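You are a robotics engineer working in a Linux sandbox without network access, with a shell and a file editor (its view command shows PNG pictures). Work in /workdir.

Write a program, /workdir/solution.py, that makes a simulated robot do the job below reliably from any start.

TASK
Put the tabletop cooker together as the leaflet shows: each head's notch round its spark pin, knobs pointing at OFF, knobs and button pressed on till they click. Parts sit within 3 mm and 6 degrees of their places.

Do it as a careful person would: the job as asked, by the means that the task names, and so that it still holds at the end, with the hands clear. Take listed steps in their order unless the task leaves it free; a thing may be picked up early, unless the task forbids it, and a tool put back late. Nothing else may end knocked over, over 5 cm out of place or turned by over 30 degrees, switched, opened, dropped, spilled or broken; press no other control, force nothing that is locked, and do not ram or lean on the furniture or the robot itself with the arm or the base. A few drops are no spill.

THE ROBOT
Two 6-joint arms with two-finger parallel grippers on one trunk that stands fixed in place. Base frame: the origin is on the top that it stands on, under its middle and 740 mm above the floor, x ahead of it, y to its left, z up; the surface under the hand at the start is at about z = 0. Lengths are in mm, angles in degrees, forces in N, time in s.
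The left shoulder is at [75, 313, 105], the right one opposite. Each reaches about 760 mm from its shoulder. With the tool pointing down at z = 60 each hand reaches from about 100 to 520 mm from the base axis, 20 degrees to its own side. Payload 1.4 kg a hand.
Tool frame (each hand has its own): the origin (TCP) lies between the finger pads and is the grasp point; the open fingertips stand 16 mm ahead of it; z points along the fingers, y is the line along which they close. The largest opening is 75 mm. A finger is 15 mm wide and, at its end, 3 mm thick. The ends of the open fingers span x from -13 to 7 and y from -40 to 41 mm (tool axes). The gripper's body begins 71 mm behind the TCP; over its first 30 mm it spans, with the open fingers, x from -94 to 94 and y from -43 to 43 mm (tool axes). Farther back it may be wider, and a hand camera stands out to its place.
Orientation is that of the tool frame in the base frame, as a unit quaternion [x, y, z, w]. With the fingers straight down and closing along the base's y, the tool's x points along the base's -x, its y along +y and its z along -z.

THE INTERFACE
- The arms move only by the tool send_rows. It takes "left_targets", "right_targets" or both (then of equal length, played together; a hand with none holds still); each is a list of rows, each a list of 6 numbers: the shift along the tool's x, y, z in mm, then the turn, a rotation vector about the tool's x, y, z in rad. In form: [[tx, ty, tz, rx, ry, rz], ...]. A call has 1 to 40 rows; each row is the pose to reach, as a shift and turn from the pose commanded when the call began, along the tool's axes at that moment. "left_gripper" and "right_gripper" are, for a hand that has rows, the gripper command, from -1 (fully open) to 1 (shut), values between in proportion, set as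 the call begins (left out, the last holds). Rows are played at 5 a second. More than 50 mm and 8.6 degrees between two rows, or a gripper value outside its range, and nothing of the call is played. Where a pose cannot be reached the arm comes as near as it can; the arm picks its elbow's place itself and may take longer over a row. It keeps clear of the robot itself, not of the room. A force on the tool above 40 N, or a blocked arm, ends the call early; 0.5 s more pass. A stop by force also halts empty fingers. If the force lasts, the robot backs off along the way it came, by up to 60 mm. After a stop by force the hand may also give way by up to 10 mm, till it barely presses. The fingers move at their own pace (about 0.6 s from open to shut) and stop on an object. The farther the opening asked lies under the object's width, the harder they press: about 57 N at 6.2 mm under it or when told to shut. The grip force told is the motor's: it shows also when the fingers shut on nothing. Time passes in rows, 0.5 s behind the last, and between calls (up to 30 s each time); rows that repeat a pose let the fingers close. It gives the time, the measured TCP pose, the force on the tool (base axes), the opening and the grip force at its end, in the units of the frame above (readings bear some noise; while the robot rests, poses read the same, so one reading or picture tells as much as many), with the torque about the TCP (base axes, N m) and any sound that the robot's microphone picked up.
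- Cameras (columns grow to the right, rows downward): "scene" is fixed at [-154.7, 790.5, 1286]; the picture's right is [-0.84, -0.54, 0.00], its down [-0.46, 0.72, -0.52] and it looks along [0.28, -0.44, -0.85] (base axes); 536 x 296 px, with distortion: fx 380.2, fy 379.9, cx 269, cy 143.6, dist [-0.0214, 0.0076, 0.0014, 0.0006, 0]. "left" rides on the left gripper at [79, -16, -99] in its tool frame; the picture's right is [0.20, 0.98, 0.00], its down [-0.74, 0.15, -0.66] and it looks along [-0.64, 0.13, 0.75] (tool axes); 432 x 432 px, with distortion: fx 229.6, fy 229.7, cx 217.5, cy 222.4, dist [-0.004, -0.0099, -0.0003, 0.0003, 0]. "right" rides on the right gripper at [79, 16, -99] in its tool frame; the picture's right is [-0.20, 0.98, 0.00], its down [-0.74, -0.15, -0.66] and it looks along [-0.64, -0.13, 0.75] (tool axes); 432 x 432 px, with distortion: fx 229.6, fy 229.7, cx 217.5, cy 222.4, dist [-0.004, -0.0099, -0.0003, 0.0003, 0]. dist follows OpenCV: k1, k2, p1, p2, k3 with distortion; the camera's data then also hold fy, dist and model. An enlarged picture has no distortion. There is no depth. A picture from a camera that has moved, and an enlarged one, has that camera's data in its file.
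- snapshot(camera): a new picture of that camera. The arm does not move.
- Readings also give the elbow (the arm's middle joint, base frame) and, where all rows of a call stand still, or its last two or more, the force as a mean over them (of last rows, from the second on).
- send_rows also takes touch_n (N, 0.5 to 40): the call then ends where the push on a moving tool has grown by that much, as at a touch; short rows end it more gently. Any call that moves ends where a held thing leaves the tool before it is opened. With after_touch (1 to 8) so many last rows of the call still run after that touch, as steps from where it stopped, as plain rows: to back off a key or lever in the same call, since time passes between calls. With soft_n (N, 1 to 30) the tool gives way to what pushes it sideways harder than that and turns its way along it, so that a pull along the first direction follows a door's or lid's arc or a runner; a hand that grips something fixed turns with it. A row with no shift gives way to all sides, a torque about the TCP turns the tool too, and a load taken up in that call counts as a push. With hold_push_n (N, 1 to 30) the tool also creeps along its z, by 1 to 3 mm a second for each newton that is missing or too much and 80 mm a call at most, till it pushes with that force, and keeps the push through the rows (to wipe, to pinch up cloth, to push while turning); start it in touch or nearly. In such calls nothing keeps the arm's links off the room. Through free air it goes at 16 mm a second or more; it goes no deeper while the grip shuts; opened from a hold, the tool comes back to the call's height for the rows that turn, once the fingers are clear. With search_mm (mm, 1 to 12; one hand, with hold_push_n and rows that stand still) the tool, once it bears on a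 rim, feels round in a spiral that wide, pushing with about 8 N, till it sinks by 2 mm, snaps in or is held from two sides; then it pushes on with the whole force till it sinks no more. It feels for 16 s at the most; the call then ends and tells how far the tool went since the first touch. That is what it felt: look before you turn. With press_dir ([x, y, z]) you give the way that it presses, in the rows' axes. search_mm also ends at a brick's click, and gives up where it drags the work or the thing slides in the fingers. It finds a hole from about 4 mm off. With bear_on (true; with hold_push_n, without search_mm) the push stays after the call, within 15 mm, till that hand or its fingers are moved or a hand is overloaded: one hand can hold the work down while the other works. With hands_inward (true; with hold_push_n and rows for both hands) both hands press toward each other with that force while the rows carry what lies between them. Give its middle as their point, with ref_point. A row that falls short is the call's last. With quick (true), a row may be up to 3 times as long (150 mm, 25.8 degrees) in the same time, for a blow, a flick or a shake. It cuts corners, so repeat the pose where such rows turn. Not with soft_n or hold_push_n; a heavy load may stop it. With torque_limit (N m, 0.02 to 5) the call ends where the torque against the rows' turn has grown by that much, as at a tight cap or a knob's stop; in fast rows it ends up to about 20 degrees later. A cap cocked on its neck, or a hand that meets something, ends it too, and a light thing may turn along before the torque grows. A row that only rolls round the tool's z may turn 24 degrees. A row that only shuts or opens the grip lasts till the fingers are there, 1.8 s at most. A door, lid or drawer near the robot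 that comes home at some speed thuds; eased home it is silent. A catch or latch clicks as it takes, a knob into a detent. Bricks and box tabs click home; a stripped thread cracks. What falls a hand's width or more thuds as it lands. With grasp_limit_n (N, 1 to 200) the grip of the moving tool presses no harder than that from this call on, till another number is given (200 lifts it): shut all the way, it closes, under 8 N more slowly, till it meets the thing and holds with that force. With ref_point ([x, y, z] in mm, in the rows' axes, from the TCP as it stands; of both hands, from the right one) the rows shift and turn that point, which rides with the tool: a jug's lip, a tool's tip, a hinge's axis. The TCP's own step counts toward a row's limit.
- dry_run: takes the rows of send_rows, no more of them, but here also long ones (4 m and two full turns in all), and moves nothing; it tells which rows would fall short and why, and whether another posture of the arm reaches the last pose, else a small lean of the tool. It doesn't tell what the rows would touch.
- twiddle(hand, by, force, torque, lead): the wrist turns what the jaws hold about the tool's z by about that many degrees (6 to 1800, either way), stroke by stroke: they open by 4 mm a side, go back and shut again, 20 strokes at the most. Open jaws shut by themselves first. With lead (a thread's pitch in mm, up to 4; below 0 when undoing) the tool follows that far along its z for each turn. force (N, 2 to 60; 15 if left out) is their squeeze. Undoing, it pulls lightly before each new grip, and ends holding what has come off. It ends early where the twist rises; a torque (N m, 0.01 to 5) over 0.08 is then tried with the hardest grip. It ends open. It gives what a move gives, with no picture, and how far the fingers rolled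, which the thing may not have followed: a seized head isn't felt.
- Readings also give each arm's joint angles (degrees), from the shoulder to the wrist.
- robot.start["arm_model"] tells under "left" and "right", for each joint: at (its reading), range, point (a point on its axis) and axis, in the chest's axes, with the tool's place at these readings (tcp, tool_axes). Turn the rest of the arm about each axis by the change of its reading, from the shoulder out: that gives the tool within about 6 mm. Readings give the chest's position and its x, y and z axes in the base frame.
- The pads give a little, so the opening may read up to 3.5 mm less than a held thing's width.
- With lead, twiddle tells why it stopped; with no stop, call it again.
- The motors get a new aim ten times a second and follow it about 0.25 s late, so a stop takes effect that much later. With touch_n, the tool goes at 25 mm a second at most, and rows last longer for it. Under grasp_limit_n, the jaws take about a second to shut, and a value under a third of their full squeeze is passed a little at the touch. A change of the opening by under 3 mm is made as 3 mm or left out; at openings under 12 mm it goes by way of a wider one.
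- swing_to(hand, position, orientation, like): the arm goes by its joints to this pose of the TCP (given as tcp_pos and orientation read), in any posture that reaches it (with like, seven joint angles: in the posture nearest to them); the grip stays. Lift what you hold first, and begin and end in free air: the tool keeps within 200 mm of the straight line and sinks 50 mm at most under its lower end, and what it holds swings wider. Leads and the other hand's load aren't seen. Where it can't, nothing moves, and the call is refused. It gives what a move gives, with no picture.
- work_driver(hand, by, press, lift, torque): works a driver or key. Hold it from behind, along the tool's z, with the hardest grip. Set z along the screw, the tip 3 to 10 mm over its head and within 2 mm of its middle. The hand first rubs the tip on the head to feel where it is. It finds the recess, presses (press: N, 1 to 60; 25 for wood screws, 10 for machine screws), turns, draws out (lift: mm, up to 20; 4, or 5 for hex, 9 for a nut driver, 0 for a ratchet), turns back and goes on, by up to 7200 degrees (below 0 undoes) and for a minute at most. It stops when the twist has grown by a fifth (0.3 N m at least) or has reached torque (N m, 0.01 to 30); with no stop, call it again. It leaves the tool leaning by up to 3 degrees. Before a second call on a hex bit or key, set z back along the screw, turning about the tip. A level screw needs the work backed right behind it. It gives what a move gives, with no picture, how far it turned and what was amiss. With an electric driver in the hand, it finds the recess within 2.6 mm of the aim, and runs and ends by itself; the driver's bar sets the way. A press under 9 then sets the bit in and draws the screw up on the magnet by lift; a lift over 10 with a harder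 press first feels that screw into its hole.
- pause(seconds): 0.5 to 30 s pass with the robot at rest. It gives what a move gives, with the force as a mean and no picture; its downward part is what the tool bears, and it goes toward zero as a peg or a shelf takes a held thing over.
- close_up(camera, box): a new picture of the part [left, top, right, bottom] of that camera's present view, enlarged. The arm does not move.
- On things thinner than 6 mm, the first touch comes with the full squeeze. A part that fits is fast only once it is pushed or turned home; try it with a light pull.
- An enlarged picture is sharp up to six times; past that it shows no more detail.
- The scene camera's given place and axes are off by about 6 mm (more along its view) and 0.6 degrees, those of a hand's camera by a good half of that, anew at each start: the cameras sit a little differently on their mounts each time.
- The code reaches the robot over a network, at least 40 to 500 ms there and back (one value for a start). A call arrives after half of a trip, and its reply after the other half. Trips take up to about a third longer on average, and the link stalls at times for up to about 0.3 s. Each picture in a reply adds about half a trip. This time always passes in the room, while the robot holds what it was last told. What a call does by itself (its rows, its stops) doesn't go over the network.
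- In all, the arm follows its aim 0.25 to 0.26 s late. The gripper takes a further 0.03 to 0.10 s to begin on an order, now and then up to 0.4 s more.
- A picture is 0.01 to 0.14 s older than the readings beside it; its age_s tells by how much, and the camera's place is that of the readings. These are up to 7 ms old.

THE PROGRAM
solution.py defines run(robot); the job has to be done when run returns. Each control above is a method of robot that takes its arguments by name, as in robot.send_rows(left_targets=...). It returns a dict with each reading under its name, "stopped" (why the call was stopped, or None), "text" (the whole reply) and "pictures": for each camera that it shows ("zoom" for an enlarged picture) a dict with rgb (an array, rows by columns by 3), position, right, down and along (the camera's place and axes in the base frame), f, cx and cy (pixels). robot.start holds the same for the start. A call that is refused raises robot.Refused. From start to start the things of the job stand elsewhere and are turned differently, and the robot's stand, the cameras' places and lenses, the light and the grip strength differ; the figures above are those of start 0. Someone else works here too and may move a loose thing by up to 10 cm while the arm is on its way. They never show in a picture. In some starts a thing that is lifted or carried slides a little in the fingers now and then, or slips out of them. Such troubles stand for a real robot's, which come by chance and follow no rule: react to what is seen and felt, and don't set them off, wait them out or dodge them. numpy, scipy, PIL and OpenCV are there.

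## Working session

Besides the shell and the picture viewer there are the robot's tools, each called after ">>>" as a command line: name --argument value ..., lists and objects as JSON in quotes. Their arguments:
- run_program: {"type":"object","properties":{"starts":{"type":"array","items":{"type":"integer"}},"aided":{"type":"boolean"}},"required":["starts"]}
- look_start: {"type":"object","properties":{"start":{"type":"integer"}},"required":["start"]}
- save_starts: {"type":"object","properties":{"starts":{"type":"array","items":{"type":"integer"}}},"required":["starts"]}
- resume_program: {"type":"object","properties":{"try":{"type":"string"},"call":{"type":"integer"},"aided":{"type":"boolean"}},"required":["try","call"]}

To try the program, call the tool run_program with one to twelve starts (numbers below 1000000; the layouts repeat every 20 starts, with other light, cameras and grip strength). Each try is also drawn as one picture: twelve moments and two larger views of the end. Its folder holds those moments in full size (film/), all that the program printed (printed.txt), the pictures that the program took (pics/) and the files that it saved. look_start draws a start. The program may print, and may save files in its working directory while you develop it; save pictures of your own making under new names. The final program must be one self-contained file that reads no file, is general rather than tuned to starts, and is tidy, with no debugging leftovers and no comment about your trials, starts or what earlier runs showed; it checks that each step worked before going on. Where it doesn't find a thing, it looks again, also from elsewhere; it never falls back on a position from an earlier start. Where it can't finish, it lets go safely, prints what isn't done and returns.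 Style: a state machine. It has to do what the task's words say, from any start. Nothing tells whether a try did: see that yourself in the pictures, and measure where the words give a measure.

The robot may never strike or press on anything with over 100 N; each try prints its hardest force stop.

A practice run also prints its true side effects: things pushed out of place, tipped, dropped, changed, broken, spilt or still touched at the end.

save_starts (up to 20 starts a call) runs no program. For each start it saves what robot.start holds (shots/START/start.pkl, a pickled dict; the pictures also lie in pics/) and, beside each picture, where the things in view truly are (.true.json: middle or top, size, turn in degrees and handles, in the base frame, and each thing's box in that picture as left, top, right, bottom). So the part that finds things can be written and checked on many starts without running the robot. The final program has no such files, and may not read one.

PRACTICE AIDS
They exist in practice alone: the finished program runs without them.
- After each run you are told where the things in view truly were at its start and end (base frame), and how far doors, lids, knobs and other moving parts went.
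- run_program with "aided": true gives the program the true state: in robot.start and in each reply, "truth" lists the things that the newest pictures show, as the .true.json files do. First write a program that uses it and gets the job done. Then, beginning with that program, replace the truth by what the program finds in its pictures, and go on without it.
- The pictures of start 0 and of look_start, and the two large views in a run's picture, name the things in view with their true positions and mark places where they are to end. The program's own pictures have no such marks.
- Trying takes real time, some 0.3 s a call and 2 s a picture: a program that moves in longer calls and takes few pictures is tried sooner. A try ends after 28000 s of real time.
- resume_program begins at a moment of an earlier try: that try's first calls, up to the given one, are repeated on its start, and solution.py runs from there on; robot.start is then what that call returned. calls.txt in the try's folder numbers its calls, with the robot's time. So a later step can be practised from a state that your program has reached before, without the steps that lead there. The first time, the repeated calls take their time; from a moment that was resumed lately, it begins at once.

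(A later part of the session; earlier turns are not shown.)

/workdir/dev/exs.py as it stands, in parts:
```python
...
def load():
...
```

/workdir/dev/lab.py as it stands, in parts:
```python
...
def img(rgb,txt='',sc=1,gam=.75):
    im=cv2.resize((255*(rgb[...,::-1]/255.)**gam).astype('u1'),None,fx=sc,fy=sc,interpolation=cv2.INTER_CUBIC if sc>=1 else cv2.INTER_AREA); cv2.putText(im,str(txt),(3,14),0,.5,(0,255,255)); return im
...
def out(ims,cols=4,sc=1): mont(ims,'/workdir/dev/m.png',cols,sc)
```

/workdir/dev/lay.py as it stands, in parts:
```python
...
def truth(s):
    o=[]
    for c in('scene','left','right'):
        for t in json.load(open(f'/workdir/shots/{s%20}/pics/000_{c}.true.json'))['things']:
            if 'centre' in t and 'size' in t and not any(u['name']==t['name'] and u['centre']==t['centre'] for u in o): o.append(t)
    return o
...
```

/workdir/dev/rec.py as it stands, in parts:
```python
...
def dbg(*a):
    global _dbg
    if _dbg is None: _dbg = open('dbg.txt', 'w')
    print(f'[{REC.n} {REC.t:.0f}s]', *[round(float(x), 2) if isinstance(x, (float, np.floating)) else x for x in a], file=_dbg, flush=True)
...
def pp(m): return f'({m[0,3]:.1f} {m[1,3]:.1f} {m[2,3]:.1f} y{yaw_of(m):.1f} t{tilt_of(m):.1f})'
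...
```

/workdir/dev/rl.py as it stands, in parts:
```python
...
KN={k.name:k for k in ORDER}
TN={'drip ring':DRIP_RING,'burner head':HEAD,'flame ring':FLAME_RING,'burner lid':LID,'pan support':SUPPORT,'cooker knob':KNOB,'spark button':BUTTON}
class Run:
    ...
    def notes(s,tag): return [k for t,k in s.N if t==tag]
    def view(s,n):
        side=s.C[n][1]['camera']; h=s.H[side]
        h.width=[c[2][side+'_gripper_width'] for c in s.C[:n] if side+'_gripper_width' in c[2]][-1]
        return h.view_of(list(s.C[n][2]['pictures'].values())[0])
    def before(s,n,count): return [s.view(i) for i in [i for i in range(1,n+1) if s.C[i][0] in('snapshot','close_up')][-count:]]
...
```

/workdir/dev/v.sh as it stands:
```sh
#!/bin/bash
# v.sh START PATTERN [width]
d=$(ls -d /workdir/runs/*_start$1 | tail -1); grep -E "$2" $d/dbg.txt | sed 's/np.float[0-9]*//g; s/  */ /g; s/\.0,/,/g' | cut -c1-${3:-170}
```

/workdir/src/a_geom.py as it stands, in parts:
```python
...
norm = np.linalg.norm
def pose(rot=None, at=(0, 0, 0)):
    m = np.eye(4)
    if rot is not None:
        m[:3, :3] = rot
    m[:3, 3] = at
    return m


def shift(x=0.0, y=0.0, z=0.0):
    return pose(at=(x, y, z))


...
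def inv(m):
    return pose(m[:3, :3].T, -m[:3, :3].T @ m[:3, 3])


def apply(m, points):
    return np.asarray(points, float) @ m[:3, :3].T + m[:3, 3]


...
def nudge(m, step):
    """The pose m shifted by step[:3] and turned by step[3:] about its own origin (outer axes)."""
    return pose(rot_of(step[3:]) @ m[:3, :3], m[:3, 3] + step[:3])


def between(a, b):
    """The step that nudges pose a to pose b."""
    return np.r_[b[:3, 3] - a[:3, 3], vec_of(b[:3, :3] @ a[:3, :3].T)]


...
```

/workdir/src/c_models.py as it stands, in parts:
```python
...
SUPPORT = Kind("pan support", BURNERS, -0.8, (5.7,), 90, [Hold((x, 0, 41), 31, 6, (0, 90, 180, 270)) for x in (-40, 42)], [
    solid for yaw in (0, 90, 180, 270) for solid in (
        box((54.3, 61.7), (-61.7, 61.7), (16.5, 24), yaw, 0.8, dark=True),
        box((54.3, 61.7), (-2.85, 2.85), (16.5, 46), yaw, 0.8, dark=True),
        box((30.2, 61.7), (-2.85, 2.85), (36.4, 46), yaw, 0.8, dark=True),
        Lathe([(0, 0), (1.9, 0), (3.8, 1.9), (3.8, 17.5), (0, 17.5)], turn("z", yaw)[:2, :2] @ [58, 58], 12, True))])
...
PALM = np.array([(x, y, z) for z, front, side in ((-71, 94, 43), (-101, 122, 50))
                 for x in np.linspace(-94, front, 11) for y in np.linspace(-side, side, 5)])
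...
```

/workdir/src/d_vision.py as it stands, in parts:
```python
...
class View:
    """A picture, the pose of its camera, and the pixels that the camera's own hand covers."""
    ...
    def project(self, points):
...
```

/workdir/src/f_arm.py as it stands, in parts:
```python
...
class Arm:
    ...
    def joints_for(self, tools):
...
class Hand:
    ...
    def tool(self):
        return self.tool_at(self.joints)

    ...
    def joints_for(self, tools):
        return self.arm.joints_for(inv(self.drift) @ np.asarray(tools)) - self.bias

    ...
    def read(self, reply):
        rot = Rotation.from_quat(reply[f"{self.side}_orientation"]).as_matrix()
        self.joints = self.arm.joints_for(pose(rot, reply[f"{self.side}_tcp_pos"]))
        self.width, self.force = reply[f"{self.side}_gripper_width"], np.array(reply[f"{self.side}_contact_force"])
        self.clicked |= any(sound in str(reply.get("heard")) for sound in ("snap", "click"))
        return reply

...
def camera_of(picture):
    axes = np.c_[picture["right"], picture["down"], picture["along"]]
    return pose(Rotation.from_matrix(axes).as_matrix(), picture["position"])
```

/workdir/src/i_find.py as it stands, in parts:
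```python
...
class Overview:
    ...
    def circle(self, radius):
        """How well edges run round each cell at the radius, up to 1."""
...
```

View /workdir/dev/m.png

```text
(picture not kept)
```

```bash
cd /workdir/dev; export OMP_NUM_THREADS=1; cat > tr.py <<'E'
# tr.py RUN from to : list moves
from rl import *
R=Run(sys.argv[1])
for n in range(int(sys.argv[2]),int(sys.argv[3])+1):
    nm,k,r=R.C[n]
    if nm!='send_rows': continue
    s='left' if 'left_targets' in k else 'right'; h=R.H[s]; h.read(r)
    print(n,s,len(k[s+'_targets']),'t%.0f'%r['time_s'],h.tool[:3,3].round(),h.joints.round(),'F',h.force.round(),'w',h.width,[l[:230] for l in r['text'].split('\n') if not l.startswith(('left_','right_','time','chest','left joints','right joints'))])
E
timeout 100 python3 tr.py 32 420 445 | cut -c1-330; timeout 100 python3 tr.py 29 83 83
```

```text
420 left 1 t507 [286. 383. 219.] [20. -9. 76. 96. -1.  1.] F [2. 1. 2.] w 20.3 []
421 right 13 t510 [ 286. -382.  219.] [-20.  -9.  75.  96.   1.   2.] F [-1.  1. -2.] w 74.9 []
422 left 24 t515 [ 111. -123.   91.] [-85.  38.  46.  84.  -0.   6.] F [-0.  3.  0.] w 20.3 []
423 left 1 t516 [ 109. -128.   83.] [-85.  39.  47.  81.  -0.   6.] F [-1. -2.  2.] w 20.3 []
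424 left 1 t517 [ 110. -128.   79.] [-85.  39.  48.  81.  -0.   6.] F [ 1. -2.  1.] w 20.3 []
426 left 1 t518 [ 107. -127.   76.] [-85.  37.  51.  78.   0.   6.] F [ 1. -5.  2.] w 20.3 []
427 left 2 t519 [ 108. -134.   63.] [-85.  37.  54.  74.   0.   6.] F [-2.  7.  0.] w 20.3 []
428 left 1 t520 [ 106. -134.   57.] [-85.  38.  54.  74.   1.   6.] F [-0.  0. -1.] w 20.3 []
429 left 1 t520 [ 106. -134.   57.] [-85.  38.  54.  74.   1.   6.] F [-1. 10. -3.] w 20.3 []
430 left 1 t522 [ 106. -134.   57.] [-85.  38.  54.  74.   1.   6.] F [-0.  0. -0.] w 5.7 []
431 left 2 t523 [ 106. -134.   69.] [-85.  39.  50.  77.   1.   6.] F [ 0. -0. -5.] w 5.7 []
432 left 20 t528 [434.  79. 134.] [-26.  33.  46.  86.   8. -26.] F [ -7. -13.   1.] w 5.7 []
435 left 10 t531 [437.  86. 137.] [-25.  31.  49.  83.   8. -26.] F [ -3. -20.   6.] w 6.8 []
438 left 10 t535 [489. 115. 134.] [-23.  32.  48.  76.  -5. -25.] F [  3. -17.   4.] w 14.3 []
441 left 21 t537 [473. 205. 142.] [-20.  39.  34.  98. -20. -17.] F [ 0.  1. -1.] w 6.0 ['left hand out of reach, approached as far as the arm can: row 3 (row 3: joint 4 at its end (1 is at the shoulder); short by 9.0 mm and 0.0 degrees)']
442 left 28 t544 [363. -47.  75.] [-53.  52.  26.  93.  -8.   7.] F [-5. 12.  2.] w 5.7 []
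443 left 10 t546 [ 273. -118.   71.] [-65.  51.  29.  89.  -0.   9.] F [2. 2. 6.] w 5.7 []
444 left 3 t547 [ 251. -126.   66.] [-69.  49.  33.  86.  -3.  10.] F [ 7. -9.  6.] w 6.0 []
445 left 4 t549 [ 251. -126.   65.] [-69.  48.  35.  84.  -3.  10.] F [ 4. -4. 10.] w 5.7 []
83 left 9 t132 [526. 414. 119.] [14. 49. 21. 94.  1.  1.] F [-10.  -3.  -5.] w 75.0 []
```

```bash
cd /workdir/dev; export OMP_NUM_THREADS=1; cat > q5.py <<'E'
from rl import *
import re
A=[]
for d in sorted(glob.glob('/workdir/runs/01[357]*')):
    name=d.split('/')[-1]; R=Run(name); s=int(name.split('start')[1]); T=[t for t in truth(s) if t['name'] in TN]
    ck=[t for t in truth(s) if t['name']=='tabletop cooker'][0]; off=apply(R.ck,[12,0,0])[:2]-ck['centre'][:2]
    obs=[(k['n'],KN[k['kind']],k['part'][0],k['part'][1]) for k in R.notes('pre')]
    for l in open(d+'/dbg.txt'):
        m=re.match(r"\[(\d+) \d+s\] examine (\D+) \(.*?\) \[\(np.float\d+\((\S+)\), '\((\S+) (\S+) (\S+) y\S+ t(\S+)\)",l)
        if m and float(m[7])<6: obs.append((int(m[1]),KN[m[2]],shift(*map(float,m.groups()[3:6])),float(m[3])))
    for n,k,m,sup in obs:
        c=apply(m,k.middle); tt=[t for t in T if TN[t['name']] is k and norm(c[:2]-t['centre'][:2])<25]
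        if sup<.65 or not tt: continue
        h=R.H[R.C[n][1]['camera']]; p=list(R.C[n][2]['pictures'].values())[0]; q=h.arm.joints_for(camera_of(p)@inv(h.told_mount))
        A.append((name,n,h.side,k.name,q,c-tt[0]['centre']-np.r_[off,0],c))
pickle.dump(A,open('err.pkl','wb'))
E=np.array([a[5] for a in A]); print(len(A),E.mean(0),E.std(0))
for a in A:
    if norm(a[5]-E.mean(0))>8: print(*a[:4],a[4].round(),a[5].round(),a[6].round())
E
timeout 550 python3 q5.py
```

```text
Traceback (most recent call last):
  File "/workdir/dev/q5.py", line 10, in <module>
    if m and float(m[7])<6: obs.append((int(m[1]),KN[m[2]],shift(*map(float,m.groups()[3:6])),float(m[3])))
             ~~~~~^^^^^^
ValueError: could not convert string to float: "8.3)'"
```

```bash
cd /workdir/dev; export OMP_NUM_THREADS=1; sed -i 's/ t(\\S+)\\)",l)/ t([\\d.]+)\\)",l)/' q5.py; timeout 550 python3 q5.py | cut -c1-150
```

```text
624 [-2.13 -0.5  -1.53] [2.43 1.98 2.28]
015_start36 241 left flame ring [-64.  48.  38.  73.   1.  -2.] [ 1. -3.  7.] [ 298. -177.   24.]
015_start36 301 left lid [-81.  38.  58.  71.  -8.  69.] [ 0. -3.  8.] [ 210. -173.   21.]
015_start9 184 left burner head [-57.  53.  28.  91.   7. 102.] [ 0. -5.  8.] [ 368. -121.   28.]
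017_start27 313 left lid [-83.  44.  51.  72. -15.  66.] [ 2. -3.  7.] [ 212. -188.   21.]
017_start29 168 left burner head [-58.  54.  26.  91.   6.  91.] [-1. -5.  8.] [ 367. -121.   28.]
017_start29 290 right flame ring [  9.  -4. 109.  54.  -1.  -6.] [ 6. 18. -5.] [ 363. -251.   12.]
017_start29 84 left knob [14. 49. 21. 94.  1.  1.] [11.  4. 11.] [537. 406.  35.]
017_start29 279 right flame ring [ 8. 21. 69. 89.  0. -1.] [ 6. 16. -3.] [ 363. -252.   14.]
017_start29 865 left knob [15. 51. 19. 93.  1.  1.] [12.  2. 14.] [538. 405.  38.]
017_start29 979 left knob [15. 50. 20. 94.  1.  1.] [11.  2. 12.] [537. 404.  36.]
017_start33 180 left burner head [-55.  54.  26.  88.  -4. -20.] [-3. -4.  7.] [ 356. -101.   27.]
017_start33 297 left lid [-73.  37.  56.  79.   1.   2.] [-2. -3.  7.] [197. -97.  23.]
017_start34 361 right lid [  5.  -1. 106.  61.   1.   3.] [  0. -17.  -4.] [ 342. -276.   12.]
017_start34 350 right lid [ 4. 16. 74. 90. -0. -2.] [ -0. -17.  -3.] [ 342. -277.   13.]
017_start51 514 left pan support [20. 34. 54. 83.  2. 20.] [19.  0. -7.] [493. 441.  26.]
017_start51 510 left pan support [20. 28. 38. 93.  0. -0.] [17.  2. -6.] [491. 443.  26.]
017_start79 362 right lid [ 83.  51.  37.  80.  11. -68.] [1. 4. 8.] [211. 210.  22.]
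```

```bash
cd /workdir/dev; export OMP_NUM_THREADS=1; python3 - <<'E'
import pickle,numpy as np
np.set_printoptions(precision=0,suppress=True,linewidth=200)
A=pickle.load(open('err.pkl','rb'))
for a in sorted(A,key=lambda a:a[4][2])[:14]: print(*a[:4],a[4],a[5],a[6])
print()
for lo,hi in ((-100,-70),(-70,-50),(-50,-30),(-30,-10),(-10,10),(10,30),(30,90)):
  for s0,s1 in ((-50,10),(10,35),(35,70)):
    B=[a[5] for a in A if lo<=a[4][0]*(1 if a[2]=='left' else -1)<hi and s0<=a[4][1]<s1]
    print((lo,s0),len(B),np.median(B,0) if B else '',end='   ')
  print()
E
timeout 100 python3 tr.py 29 864 870 | cut -c1-150
```

```text
017_start32 88 right burner head [ 40.  52.  15. 100.   1.   2.] [-0. -1. -2.] [414.  -1.  18.]
017_start32 94 right knob [29. 50. 17. 90.  1.  1.] [ 1. -1. -5.] [527. -38.  19.]
017_start34 103 left knob [ 4. 47. 18. 97.  0.  2.] [ 2.  0. -4.] [594. 332.  10.]
017_start29 865 left knob [15. 51. 19. 93.  1.  1.] [12.  2. 14.] [538. 405.  38.]
017_start34 354 left knob [ 4. 46. 19. 97.  0.  2.] [-2. -0. -1.] [590. 331.  13.]
017_start29 979 left knob [15. 50. 20. 94.  1.  1.] [11.  2. 12.] [537. 404.  36.]
017_start29 84 left knob [14. 49. 21. 94.  1.  1.] [11.  4. 11.] [537. 406.  35.]
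017_start22 87 left knob [12. 50. 21. 93. -0.  3.] [-1.  1. -1.] [559. 395.  13.]
013_start14 101 right knob [ 13.  48.  23. 100.   0.  -2.] [-1.  0. -3.] [ 498. -193.   21.]
017_start32 145 right knob [29. 49. 23. 87.  1.  2.] [ 1. -3. -5.] [527. -39.  19.]
017_start21 103 right knob [17. 48. 23. 97. -4.  1.] [-1. -2. -3.] [ 495. -153.   21.]
015_start28 99 left pan support [16. 39. 24. 94.  1.  3.] [-2.  2. -0.] [550. 433.  28.]
017_start37 89 right knob [16. 46. 24. 97.  2. -1.] [-0.  2. -3.] [ 482. -188.   21.]
013_start3 99 right knob [12. 46. 25. 99. -4. -1.] [-3. -2. -3.] [ 498. -188.   21.]

(-100, -50) 0    (-100, 10) 2 [ 1. -3.  3.]   (-100, 35) 7 [ 0. -3.  7.]   
(-70, -50) 3 [-1. -2. -2.]   (-70, 10) 3 [-1. -2.  3.]   (-70, 35) 8 [ 0. -3.  6.]   
(-50, -50) 14 [-1. -1. -3.]   (-50, 10) 10 [-1. -2. -2.]   (-50, 35) 4 [-0. -1.  1.]   
(-30, -50) 19 [-2. -1. -3.]   (-30, 10) 54 [-3. -0. -2.]   (-30, 35) 46 [-2. -1. -3.]   
(-10, -50) 57 [-3. -1. -2.]   (-10, 10) 96 [-2. -0. -2.]   (-10, 35) 34 [-2. -0. -1.]   
(10, -50) 63 [-3. -1. -2.]   (10, 10) 78 [-3. -0. -1.]   (10, 35) 31 [-1. -0. -1.]   
(30, -50) 32 [-4. -0. -1.]   (30, 10) 48 [-2. -0. -0.]   (30, 35) 15 [-2.  2.  1.]   
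864 left 5 t1205 [538. 419. 117.] [15. 51. 18. 93.  1.  1.] F [ 1.  2. -1.] w 74.8 []
866 left 1 t1208 [543. 420. 119.] [15. 51. 16. 93.  1.  1.] F [-5. -1. -4.] w 25.1 []
867 left 2 t1209 [501. 396.  95.] [13. 45. 34. 91.  1.  2.] F [11.  3.  4.] w 25.1 []
868 left 2 t1210 [523. 400.  88.] [13. 44. 36. 84.  0.  2.] F [-1. -0. -1.] w 25.1 []
869 left 1 t1211 [525. 401.  87.] [13. 44. 37. 83.  0.  2.] F [-7. -2. -3.] w 25.1 []
870 left 1 t1212 [529. 401.  89.] [13. 44. 36. 83.  0.  2.] F [9. 2. 3.] w 25.1 []
```

```bash
cd /workdir/dev; export OMP_NUM_THREADS=1; cat > q4.py <<'E'
from rl import *
R=Run(29); print(pp(R.notes('loose')[0]['leaflet']))
h=R.H['left']; v=R.view(84); tool=v.camera@inv(h.mount)
S=R.notes('survey')[0]; V=R.before(S['n'],S['count']); ims=[]
sc=R.start['pictures']['scene']
for w in (V[-1],View(sc,camera_of(sc))):
    im=img(w.rgb,'',1)
    for u in w.project(apply(tool,PALM)): cv2.circle(im,tuple(u.astype(int).tolist()),1,(0,255,0))
    ims.append(im)
out(ims,2)
for n in (84,865,979): print(R.C[n][1],{k:v for k,v in list(R.C[n][2]['pictures'].values())[0].items() if k in('f','cx','cy','age_s')})
print(R.view(84).project(np.array([522,404,22.])))
R=Run('015_start9'); print([ (k['n'],pp(k['part'][0])) for k in R.notes('pre') if k['kind']=='knob'])
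E
timeout 200 python3 q4.py; ./v.sh 9 'examine knob' 110; ./v.sh 29 'examine knob \(5[12]' 110
```

```text
(536.0 120.0 0.0 y0.0 t0.0)
{'camera': 'left', 'box': [161, 44, 277, 160]} {'f': 846.8, 'cx': 210.5, 'cy': 661.9, 'age_s': 0.14}
{'camera': 'left', 'box': [156, 12, 290, 146]} {'f': 727.0, 'cx': 198.4, 'cy': 673.8, 'age_s': 0.119}
{'camera': 'left', 'box': [155, 29, 279, 153]} {'f': 789.4, 'cx': 217.8, 'cy': 670.5, 'age_s': 0.131}
[216.96 247.4 ]
[(440, '(445.1 -93.7 7.3 y2.6 t0.4)'), (478, '(526.2 401.6 10.2 y1.0 t0.9)')]
[85 116s] examine knob (522.0 406.0 9.0 y0.0 t0.0) [((0.82), '(524.9 403.3 8.4 y1.3 t1.1)'), ((0.82), '(524.9 
[101 145s] examine knob (438.0 -100.0 9.0 y0.0 t0.0) [((0.85), '(445.4 -92.8 7.5 y2.8 t0.3)'), ((0.85), '(445.
[84 132s] examine knob (522.0 404.0 9.0 y0.0 t0.0) [((0.84), '(537.1 406.3 21.2 y1.4 t2.4)'), ((0.84), '(537.1
[281 382s] examine knob (520.0 404.0 9.0 y0.0 t0.0) [((0.16), '(542.7 389.9 20.5 y-2.5 t31.0)'), ((0.16), '(54
[510 662s] examine knob (522.0 402.0 9.0 y0.0 t0.0) [((0.19), '(540.6 397.7 28.6 y-0.7 t27.9)'), ((0.12), '(54
[572 758s] examine knob (522.0 404.0 9.0 y0.0 t0.0) [((0.11), '(532.4 412.7 7.4 y25.1 t5.9)'), ((0.11), '(537.
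[636 858s] examine knob (522.0 404.0 9.0 y0.0 t0.0) [((0.12), '(531.7 410.3 11.3 y-15.0 t24.0)'), ((0.11), '(5
[736 997s] examine knob (522.0 402.0 9.0 y0.0 t0.0) [((0.13), '(546.2 389.5 24.5 y115.5 t27.6)'), ((0.13), '(5
[802 1103s] examine knob (522.0 404.0 9.0 y0.0 t0.0) [((0.25), '(542.7 406.2 32.8 y4.4 t28.3)'), ((0.18), '(54
[820 1143s] examine knob (516.0 4.0 9.0 y0.0 t0.0) [((0.33), '(512.3 14.3 9.3 y-2.7 t47.0)'), ((0.11), '(518.3
[865 1205s] examine knob (522.0 404.0 9.0 y0.0 t0.0) [((0.76), '(538.5 404.7 24.6 y9.9 t2.8)'), ((0.74), '(538
[915 1272s] examine knob (522.0 402.0 9.0 y0.0 t0.0) [((0.11), '(539.1 380.6 20.5 y79.4 t26.7)'), ((0.1), '(52
[979 1375s] examine knob (520.0 402.0 9.0 y0.0 t0.0) [((0.84), '(537.1 404.5 22.6 y1.0 t2.6)'), ((0.84), '(537
[1026 1437s] examine knob (522.0 404.0 9.0 y0.0 t0.0) [((0.12), '(539.5 403.7 8.7 y-4.5 t34.2)'), ((0.12), '(5
```

View /workdir/dev/m.png

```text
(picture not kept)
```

```bash
cd /workdir/dev; export OMP_NUM_THREADS=1; ./v.sh 32 'held' 150 | awk '$1>="[434" && $1<="[510"' | head -4; cat > q4.py <<'E'
from rl import *
R=Run(32); h=R.H['left']; h.read(R.C[431][2]); t0=h.tool
k=[k for k in R.notes('pre') if k['n']==425][0]; h.read(R.C[430][2]); held=inv(h.tool)@k['part'][0]
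for r in R.C[432][1]['left_targets']:
    t=t0@nudge(np.eye(4),np.array(r)); p=t@held; print(pp(inv(R.ck)@p),round(apply(p,SUPPORT.skin)[:,2].min()-56),end=' | ')
G=[]
for d in sorted(glob.glob('/workdir/runs/017*')):
    name=d.split('/')[-1]; R=Run(name); prev=R.start
    for n,(nm,k,r) in enumerate(R.C):
        if nm!='send_rows': continue
        s='left' if 'left_targets' in k else 'right'; P=lambda r:pose(Rotation.from_quat(r[s+'_orientation']).as_matrix(),r[s+'_tcp_pos'])
        row=np.array(k[s+'_targets'][-1])
        if norm(row[:3])>30 and not r['stopped']: G.append((norm(between(P(prev)@nudge(np.eye(4),row),P(r))[:3]),name,n,norm(r[s+'_contact_force']),'reach' in r['text']))
        prev=r
G.sort(); print(); print(len(G),np.percentile([g[0] for g in G],[50,90,99])); print([(round(g[0]),g[1][9:],g[2],round(g[3]),g[4]) for g in G[-25:]])
E
timeout 400 python3 q4.py
```

```text
[434 528s] held [-0. -1.4 0.4 0.6 -0.1 -0.8] way [ 16.4 88.9 -33.1 15.1 -2.9 -0.3] 5.7
[437 531s] held [ 0.9 -2.9 -0.9 3.4 -0.2 -1.7] way [ 11.8 88.5 -37.2 20. -0.8 -2.1] 6.8
[506 636s] held [-0.2 -0.3 -0.2 -0.1 -0.1 -0. ] way [ 1.3 -3.3 -16.6 -1.2 -1.2 -0.2] 5.7
[509 639s] held [-0.1 -0. -0. -0.1 -0.1 -0. ] way [ 0.8 -2.3 -10.1 0.3 -0.6 -0.3] 5.7
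(-259.3 -322.6 -24.9 y179.7 t1.6) -27 | (-258.9 -323.3 -9.9 y179.7 t1.6) -12 | (-258.3 -324.1 10.0 y179.7 t1.6) 8 | (-257.9 -324.7 25.0 y179.7 t1.6) 23 | (-229.6 -317.7 24.6 y-174.3 t1.2) 23 | (-202.1 -308.8 24.2 y-168.3 t0.9) 23 | (-175.4 -298.2 23.9 y-162.3 t0.6) 23 | (-149.7 -285.8 23.6 y-156.3 t0.4) 23 | (-125.1 -271.7 23.4 y-150.3 t0.4) 23 | (-101.6 -256.2 23.3 y-144.3 t0.6) 23 | (-79.4 -239.1 23.2 y-138.3 t0.9) 22 | (-58.4 -220.7 23.2 y-132.2 t1.1) 22 | (-38.9 -201.0 23.3 y-126.2 t1.4) 22 | (-20.9 -180.2 23.3 y-120.2 t1.7) 22 | (-4.5 -158.2 23.5 y-114.2 t1.9) 21 | (10.4 -135.4 23.7 y-108.2 t2.2) 21 | (23.7 -111.6 23.9 y-102.2 t2.4) 21 | (35.2 -87.1 24.2 y-96.2 t2.7) 21 | (45.0 -62.0 24.5 y-90.2 t2.9) 21 | (44.8 -61.8 19.5 y-90.2 t2.9) 16 | 
1736 [ 2.97  5.46 29.1 ]
[(19, '29', 283, 11, False), (20, '29', 735, 3, False), (22, '37', 92, 2, False), (24, '29', 575, 10, False), (25, '32', 448, 1, False), (27, '29', 1027, 1, True), (27, '29', 867, 12, False), (30, '29', 641, 4, True), (30, '32', 442, 13, False), (33, '79', 549, 7, False), (33, '79', 588, 8, False), (37, '27', 479, 4, False), (40, '32', 435, 21, False), (45, '29', 918, 3, True), (45, '29', 513, 4, True), (50, '32', 438, 18, False), (73, '32', 432, 15, False), (88, '29', 737, 9, True), (125, '29', 639, 8, True), (142, '29', 1006, 4, True), (144, '29', 637, 10, True), (155, '29', 573, 5, True), (157, '29', 511, 6, True), (250, '29', 916, 4, True), (434, '32', 441, 1, True)]
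```

```bash
cd /workdir/dev; export OMP_NUM_THREADS=1; sed -i "s/h.joints.round(),'F'/h.joints.round(),np.round(r[s+'_joint angles']),'F'/" tr.py; for a in "29 81 85" "29 509 513" "29 866 867" "79 549 549" "79 588 588" "27 479 479" "37 92 92"; do timeout 100 python3 tr.py $a | cut -c1-400; done
```

```text
81 right 11 t126 [ 461. -231.  185.] [10. 28. 40. 95.  0. -1.] [10. 28.  0. 53. 82. 90. -1.] F [-9. -1. -6.] w 75.0 []
83 left 9 t132 [526. 414. 119.] [14. 49. 21. 94.  1.  1.] [-14.  49.   0.  34.  80.  89.  -1.] F [-10.  -3.  -5.] w 75.0 []
85 left 6 t136 [367. 468. 118.] [30. 26. 60. 92.  0.  2.] [-30.  26.   0.  74.  78.  90.  -2.] F [6. 4. 2.] w 75.0 []
509 left 5 t662 [535. 415. 118.] [15. 50. 19. 93.  1.  1.] [-15.  50.   0.  32.  80.  89.  -1.] F [-12.  -3.  -7.] w 74.8 []
511 left 14 t666 [480. 248. 169.] [-6. 35. 32. 98.  2. -0.] [ 6. 35.  0. 46. 84. 88.  0.] F [ 4. -0.  4.] w 74.8 ['left hand out of reach, approached as far as the arm can: row 9 (row 9: joint 4 at its end (1 is at the shoulder); short by 10.0 mm and 2.0 degrees)']
513 left 3 t668 [431. 232. 164.] [-10.  29.  44.  99.   2.  -0.] [10. 29.  0. 58. 85. 88.  0.] F [4. 1. 1.] w 74.8 ['left hand out of reach, approached as far as the arm can: row 2 (row 2: joint 4 at its end (1 is at the shoulder); short by 21.0 mm and 3.0 degrees)']
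866 left 1 t1208 [543. 420. 119.] [15. 51. 16. 93.  1.  1.] [-15.  52.   0.  30.  79.  88.  -1.] F [-5. -1. -4.] w 25.1 []
867 left 2 t1209 [501. 396.  95.] [13. 45. 34. 91.  1.  2.] [-13.  45.   0.  48.  77.  89.  -2.] F [11.  3.  4.] w 25.1 []
549 right 5 t705 [271.  56.  90.] [56. 32. 57. 86.  4. 58.] [56. 32.  0. 70. 73. 94. 58.] F [-4. -5. -3.] w 11.1 []
588 left 5 t754 [268. -21.  80.] [-56.  31.  60.  85.   1.   5.] [56. 31.  0. 74. 72. 89. -5.] F [-3.  7.  1.] w 18.6 []
479 right 5 t620 [283.   9.  87.] [54. 21. 73. 76. 11. 53.] [ 54.  21.   0.  87.  62. 101.  53.] F [-2. -3. -1.] w 11.1 []
92 right 10 t154 [ 232. -320.  127.] [ -3. -13. 101.  92.   4.  -2.] [ -3. -13.   0. 115.  78.  94.  -2.] F [ 1. -0.  2.] w 75.1 []
```

```bash
cd /workdir/dev; export OMP_NUM_THREADS=1; sed -i "s/np.round(r\[s+'_joint angles'\]),/np.round(k[s+'_targets'][-1][:3]),/" tr.py; for a in "79 544 552" "79 583 588" "27 474 479"; do timeout 100 python3 tr.py $a | cut -c1-300; done; cat > q4.py <<'E'
from rl import *
W=[]
for d in sorted(glob.glob('/workdir/runs/01[57]*')):
    name=d.split('/')[-1]; R=Run(name)
    for n,(nm,k,r) in enumerate(R.C):
        if nm!='send_rows': continue
        s='left' if 'left_targets' in k else 'right'; W.append(r[s+'_joint angles'][4])
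        if 'reach' in r['text'] and name!='017_start29': print(name,n,len(k[s+'_targets']),[l[60:200] for l in r['text'].split('\n') if 'reach' in l]); last=r
print(np.sort(W)[-10:],R.start['arm_model']['left']['range'],{k:v for k,v in last.items() if not k.startswith(('left','right','text','chest'))})
E
timeout 400 python3 q4.py
```

```text
544 right 2 t698 [271.  56.  91.] [56. 30. 58. 85.  4. 58.] [ 1. -0.  5.] F [-1.  1.  8.] w 11.1 []
545 right 2 t700 [271.  56.  90.] [56. 30. 59. 85.  4. 58.] [ 1. -0.  5.] F [ 2.  3. 12.] w 11.1 []
546 right 2 t701 [271.  56.  90.] [56. 30. 59. 84.  4. 58.] [ 1. -0.  5.] F [-0. -1. 12.] w 11.1 []
547 right 2 t702 [270.  56.  89.] [56. 30. 60. 83.  4. 58.] [ 1. -0.  5.] F [ 1.  1. 13.] w 11.1 []
548 right 2 t703 [271.  56.  89.] [56. 30. 60. 83.  4. 58.] [ 1. -0.  5.] F [ 2.  4. 17.] w 11.1 ['heard: snap']
549 right 5 t705 [271.  56.  90.] [56. 32. 57. 86.  4. 58.] [ -4.   1. -34.] F [-4. -5. -3.] w 11.1 []
550 right 1 t706 [270.  57.  90.] [56. 32. 57. 86.  4. 58.] [ 0. -0. -2.] F [-4. -4. -2.] w 11.1 []
551 right 1 t707 [271.  56.  90.] [56. 32. 57. 86.  4. 58.] [ 0. -0. -0.] F [1. 0. 0.] w 25.1 []
552 right 3 t708 [267.  53. 117.] [56. 32. 51. 93.  4. 58.] [  1.   1. -32.] F [-0. -1. -2.] w 25.1 []
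583 left 2 t748 [268. -20.  80.] [-56.  31.  61.  84.   1.   5.] [0. 0. 5.] F [ 2. -2. 12.] w 18.6 []
584 left 2 t749 [268. -20.  80.] [-56.  30.  63.  83.   1.   5.] [0. 0. 5.] F [ 1. -1. 12.] w 18.6 []
585 left 2 t750 [268. -20.  80.] [-56.  29.  63.  83.   1.   5.] [0. 0. 5.] F [ 2. -2. 16.] w 18.6 []
586 left 2 t751 [268. -20.  79.] [-56.  29.  64.  82.   1.   5.] [0. 0. 5.] F [-1.  1. 16.] w 18.6 []
587 left 2 t752 [268. -20.  78.] [-56.  29.  64.  82.   1.   5.] [0. 0. 5.] F [ 0. -0. 19.] w 18.6 ['heard: snap']
588 left 5 t754 [268. -21.  80.] [-56.  31.  60.  85.   1.   5.] [ -1.  -1. -34.] F [-3.  7.  1.] w 18.6 []
474 right 2 t613 [283.  10.  87.] [54. 20. 74. 76. 11. 53.] [ 1. -0.  5.] F [ 0.  2. 12.] w 11.1 []
475 right 2 t614 [283.   9.  87.] [54. 20. 75. 75. 11. 53.] [ 1. -0.  5.] F [ 0.  0. 15.] w 11.1 []
476 right 2 t615 [283.   9.  86.] [54. 19. 76. 74. 11. 53.] [ 1. -0.  5.] F [-2.  1. 15.] w 11.1 []
477 right 2 t617 [283.   9.  86.] [54. 19. 76. 73. 11. 53.] [ 1. -0.  5.] F [-1. -1. 17.] w 11.1 []
478 right 2 t618 [283.   9.  85.] [54. 19. 76. 73. 11. 53.] [ 1. -0.  5.] F [-2. -1. 19.] w 11.1 ['heard: snap']
479 right 5 t620 [283.   9.  87.] [54. 21. 73. 76. 11. 53.] [ -9.   0. -38.] F [-2. -3. -1.] w 11.1 []
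015_start15 58 10 ['w 8 (row 8: joint 4 at its end (1 is at the shoulder); short by 22.0 mm and 7.0 degrees)']
015_start15 60 4 ['w 2 (row 2: joint 4 at its end (1 is at the shoulder); short by 8.0 mm and 3.0 degrees)']
015_start15 62 9 ['w 4 (row 4: joint 4 at its end (1 is at the shoulder); short by 18.0 mm and 7.0 degrees)']
015_start15 64 6 ['w 3 (row 3: joint 4 at its end (1 is at the shoulder); short by 9.0 mm and 2.0 degrees)']
015_start15 66 2 ['w 2 (row 2: joint 4 at its end (1 is at the shoulder); short by 35.0 mm and 7.0 degrees)']
015_start15 68 6 ['w 5 (row 5: joint 4 at its end (1 is at the shoulder); short by 18.0 mm and 5.0 degrees)']
015_start15 70 6 ['w 5 (row 5: joint 4 at its end (1 is at the shoulder); short by 13.0 mm and 3.0 degrees)']
015_start15 333 3 ["w 1 (row 1: the arm would meet the robot's body; short by 7.0 mm and 0.0 degrees)"]
015_start15 334 2 ["w 1 (row 1: the arm would meet the robot's body; short by 9.0 mm and 0.0 degrees)"]
015_start15 335 2 ["w 1 (row 1: the arm would meet the robot's body; short by 9.0 mm and 0.0 degrees)"]
015_start15 354 27 ['w 24 (row 24: joint 4 at its end (1 is at the shoulder); short by 6.0 mm and 7.0 degrees)']
015_start15 356 3 ['w 2 (row 2: joint 4 at its end (1 is at the shoulder); short by 30.0 mm and 5.0 degrees)']
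015_start15 358 8 ['w 3 (row 3: joint 4 at its end (1 is at the shoulder); short by 21.0 mm and 7.0 degrees)']
015_start15 360 6 ['w 3 (row 3: joint 4 at its end (1 is at the shoulder); short by 11.0 mm and 2.0 degrees)']
015_start15 362 2 ['w 2 (row 2: joint 4 at its end (1 is at the shoulder); short by 12.0 mm and 2.0 degrees)']
015_start15 364 5 ['w 4 (row 4: joint 4 at its end (1 is at the shoulder); short by 28.0 mm and 7.0 degrees)']
015_start15 367 6 ['w 5 (row 5: joint 4 at its end (1 is at the shoulder); short by 27.0 mm and 7.0 degrees)']
015_start15 387 3 ["w 3 (row 3: the arm would meet the robot's body; short by 9.0 mm and 0.0 degrees)"]
015_start15 388 1 ["w 1 (row 1: the arm would meet the robot's body; short by 6.0 mm and 0.0 degrees)"]
015_start15 389 1 ["w 1 (row 1: the arm would meet the robot's body; short by 6.0 mm and 0.0 degrees)"]
015_start15 424 4 ['w 4 (row 4: joint 4 at its end (1 is at the shoulder); short by 11.0 mm and 2.0 degrees)']
015_start15 477 21 ['w 15 (row 15: joint 4 at its end (1 is at the shoulder); short by 12.0 mm and 3.0 degrees)']
015_start15 479 4 ['w 2 (row 2: joint 4 at its end (1 is at the shoulder); short by 18.0 mm and 2.0 degrees)']
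015_start15 481 7 ['w 4 (row 4: joint 4 at its end (1 is at the shoulder); short by 26.0 mm and 7.0 degrees)']
015_start15 483 4 ['w 2 (row 2: joint 4 at its end (1 is at the shoulder); short by 11.0 mm and 2.0 degrees)']
015_start15 485 3 ['w 3 (row 3: joint 4 at its end (1 is at the shoulder); short by 27.0 mm and 7.0 degrees)']
015_start15 487 6 ['w 4 (row 4: joint 4 at its end (1 is at the shoulder); short by 18.0 mm and 5.0 degrees)']
015_start15 489 7 ['w 5 (row 5: joint 4 at its end (1 is at the shoulder); short by 13.0 mm and 3.0 degrees)']
015_start15 534 4 ['w 4 (row 4: joint 4 at its end (1 is at the shoulder); short by 25.0 mm and 6.0 degrees)']
015_start15 675 7 ['w 7 (row 7: joint 4 at its end (1 is at the shoulder); short by 27.0 mm and 7.0 degrees)']
015_start26 345 1 ["w 1 (row 1: the arm would meet the robot's body; short by 6.0 mm and 0.0 degrees)"]
015_start26 346 1 ["w 1 (row 1: the arm would meet the robot's body; short by 3.0 mm and 0.0 degrees)"]
015_start26 347 1 ["w 1 (row 1: the arm would meet the robot's body; short by 4.0 mm and 0.0 degrees)"]
015_start26 349 2 ["w 2 (row 2: the arm would meet the robot's body; short by 4.0 mm and 0.0 degrees)"]
015_start26 350 3 ["w 3 (row 3: the arm would meet the robot's body; short by 6.0 mm and 0.0 degrees)"]
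015_start26 351 1 ["w 1 (row 1: the arm would meet the robot's body; short by 6.0 mm and 0.0 degrees)"]
015_start59 399 3 ['ow 3 (row 3: joint 4 at its end (1 is at the shoulder); short by 5.0 mm and 0.0 degrees)']
017_start32 441 21 ['w 3 (row 3: joint 4 at its end (1 is at the shoulder); short by 9.0 mm and 0.0 degrees)']
017_start32 447 1 ["w 1 (row 1: the arm can't take that pose from this posture; short by 0.0 mm and 3.0 degrees)"]
[87.7 87.7 87.8 87.8 87.8 87.9 87.9 87.9 87.9 87.9] [[-148.0, 173.0], [-88.0, 118.0], [0.0, 0.0], [2.0, 175.0], [-88.0, 88.0], [2.0, 178.0], [-118.0, 118.0]] {'stopped': None, 'time_s': 551.4, 'pictures': {}}
```

```bash
cd /workdir/dev; export OMP_NUM_THREADS=1; cat > q4.py <<'E'
from rl import *
np.set_printoptions(precision=1)
for d in sorted(glob.glob('/workdir/runs/01[57]*'))[::2]+['015_start15']:
    name=d.split('/')[-1]; R=Run(name); P=lambda r,s:pose(Rotation.from_quat(r[s+'_orientation']).as_matrix(),r[s+'_tcp_pos'])
    for s in('left','right'):
        sent=P(R.start,s); arm=R.H[s].arm; L=[]; W=0; first=None
        for n,(nm,k,r) in enumerate(R.C):
            if nm!='send_rows' or s+'_targets' not in k: continue
            rows=np.array([sent@nudge(np.eye(4),np.array(x)) for x in k[s+'_targets']]); q=arm.joints_for(rows)
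            if 'reach' in r['text'] or r['stopped']:
                if 'joint 4' in r['text']: first=(n,q[:,3].max().round(1))
                break
            sent=rows[-1]; W=max(W,q[:,3].max())
            if len(rows)>5 and norm(r[s+'_contact_force'])<12: L.append(q[-1]-arm.joints_for(P(r,s)))
        print(name[3:],s[0],len(L),np.min(L,0),np.max(L,0),round(W,1),first)
E
timeout 400 python3 q4.py
```

```text
_start11 l 91 [-0.7 -1.1 -3.9 -1.8 -0.4 -0.8] [1.  2.5 1.5 3.8 0.6 1.4] 100.6 None
_start11 r 52 [-0.9 -2.1 -1.6 -1.5 -0.6 -0.8] [0.6 1.3 1.5 0.8 0.6 0.7] 100.8 None
_start18 l 62 [-0.3 -1.2 -1.3 -2.  -0.4 -0.5] [0.6 1.  1.6 0.5 0.5 0.6] 100.5 None
_start18 r 52 [-0.4 -0.9 -1.6 -1.1 -0.5 -0.5] [0.4 0.8 0.8 0.7 0.5 0.6] 100.7 None
_start28 l 74 [-0.8 -1.  -2.  -1.6 -0.5 -0.5] [0.9 1.4 1.5 1.3 0.6 0.7] 100.3 None
_start28 r 43 [-0.8 -1.  -1.5 -1.9 -0.6 -0.6] [0.6 1.  1.8 0.7 0.3 0.4] 100.7 None
_start59 l 48 [-0.6 -1.1 -1.2 -1.3 -0.7 -0.6] [0.8 0.9 1.9 1.  0.5 1. ] 101.6 None
_start59 r 45 [-0.6 -0.8 -1.7 -1.4 -0.7 -0.6] [0.5 1.  1.4 1.  0.6 0.7] 99.8 None
_start21 l 60 [-0.5 -0.9 -1.2 -2.  -0.5 -0.5] [0.7 0.8 1.5 0.8 0.6 0.7] 100.5 None
_start21 r 53 [-0.4 -0.9 -1.3 -1.6 -0.5 -0.5] [0.4 1.  1.4 0.7 0.6 0.5] 101.1 None
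_start23 l 74 [-0.5 -1.4 -1.7 -1.6 -0.6 -0.5] [0.5 1.1 1.4 1.2 0.4 0.7] 100.1 None
_start23 r 53 [-0.5 -1.5 -1.1 -1.5 -0.6 -0.5] [0.4 0.8 1.3 0.7 0.3 0.2] 100.7 None
_start29 l 64 [-0.5 -1.1 -2.7 -1.6 -0.6 -0.5] [0.7 1.5 1.1 3.4 0.6 0.6] 104.2 (511, np.float64(105.1))
_start29 r 24 [-0.5 -0.8 -0.6 -0.7 -0.4 -0.4] [0.4 0.6 0.8 0.4 0.3 0.2] 98.6 None
_start32 l 62 [-0.6 -0.8 -1.7 -0.9 -0.6 -0.6] [0.5 1.  0.9 0.9 0.4 0.4] 100.1 (441, np.float64(108.8))
_start32 r 35 [-0.6 -0.7 -2.1 -0.8 -0.4 -0.4] [0.3 1.  1.1 1.2 0.6 0.6] 100.7 None
_start34 l 80 [-0.9 -1.7 -1.3 -2.1 -0.4 -0.9] [0.7 0.9 2.8 0.8 0.4 0.6] 100.3 None
_start34 r 33 [-0.8 -0.6 -1.  -0.9 -0.5 -0.9] [0.3 0.7 0.9 0.7 0.3 0.5] 99.8 None
_start51 l 35 [-0.4 -0.8 -0.9 -1.1 -0.5 -0.6] [0.8 0.8 1.3 0.6 0.5 0.9] 99.6 None
_start51 r 66 [-1.3 -1.3 -1.5 -1.4 -0.9 -1.1] [0.9 0.5 1.6 0.9 0.5 0.6] 100.5 None
_start15 l 4 [-0.  -0.2 -0.4  0.1 -0.2 -0.4] [0.2 0.3 0.1 0.3 0.4 0.7] 97.9 (58, np.float64(103.9))
_start15 r 44 [-0.6 -1.4 -1.1 -2.1 -0.9 -0.5] [0.3 0.6 1.  1.  0.4 0.8] 98.4 None
```

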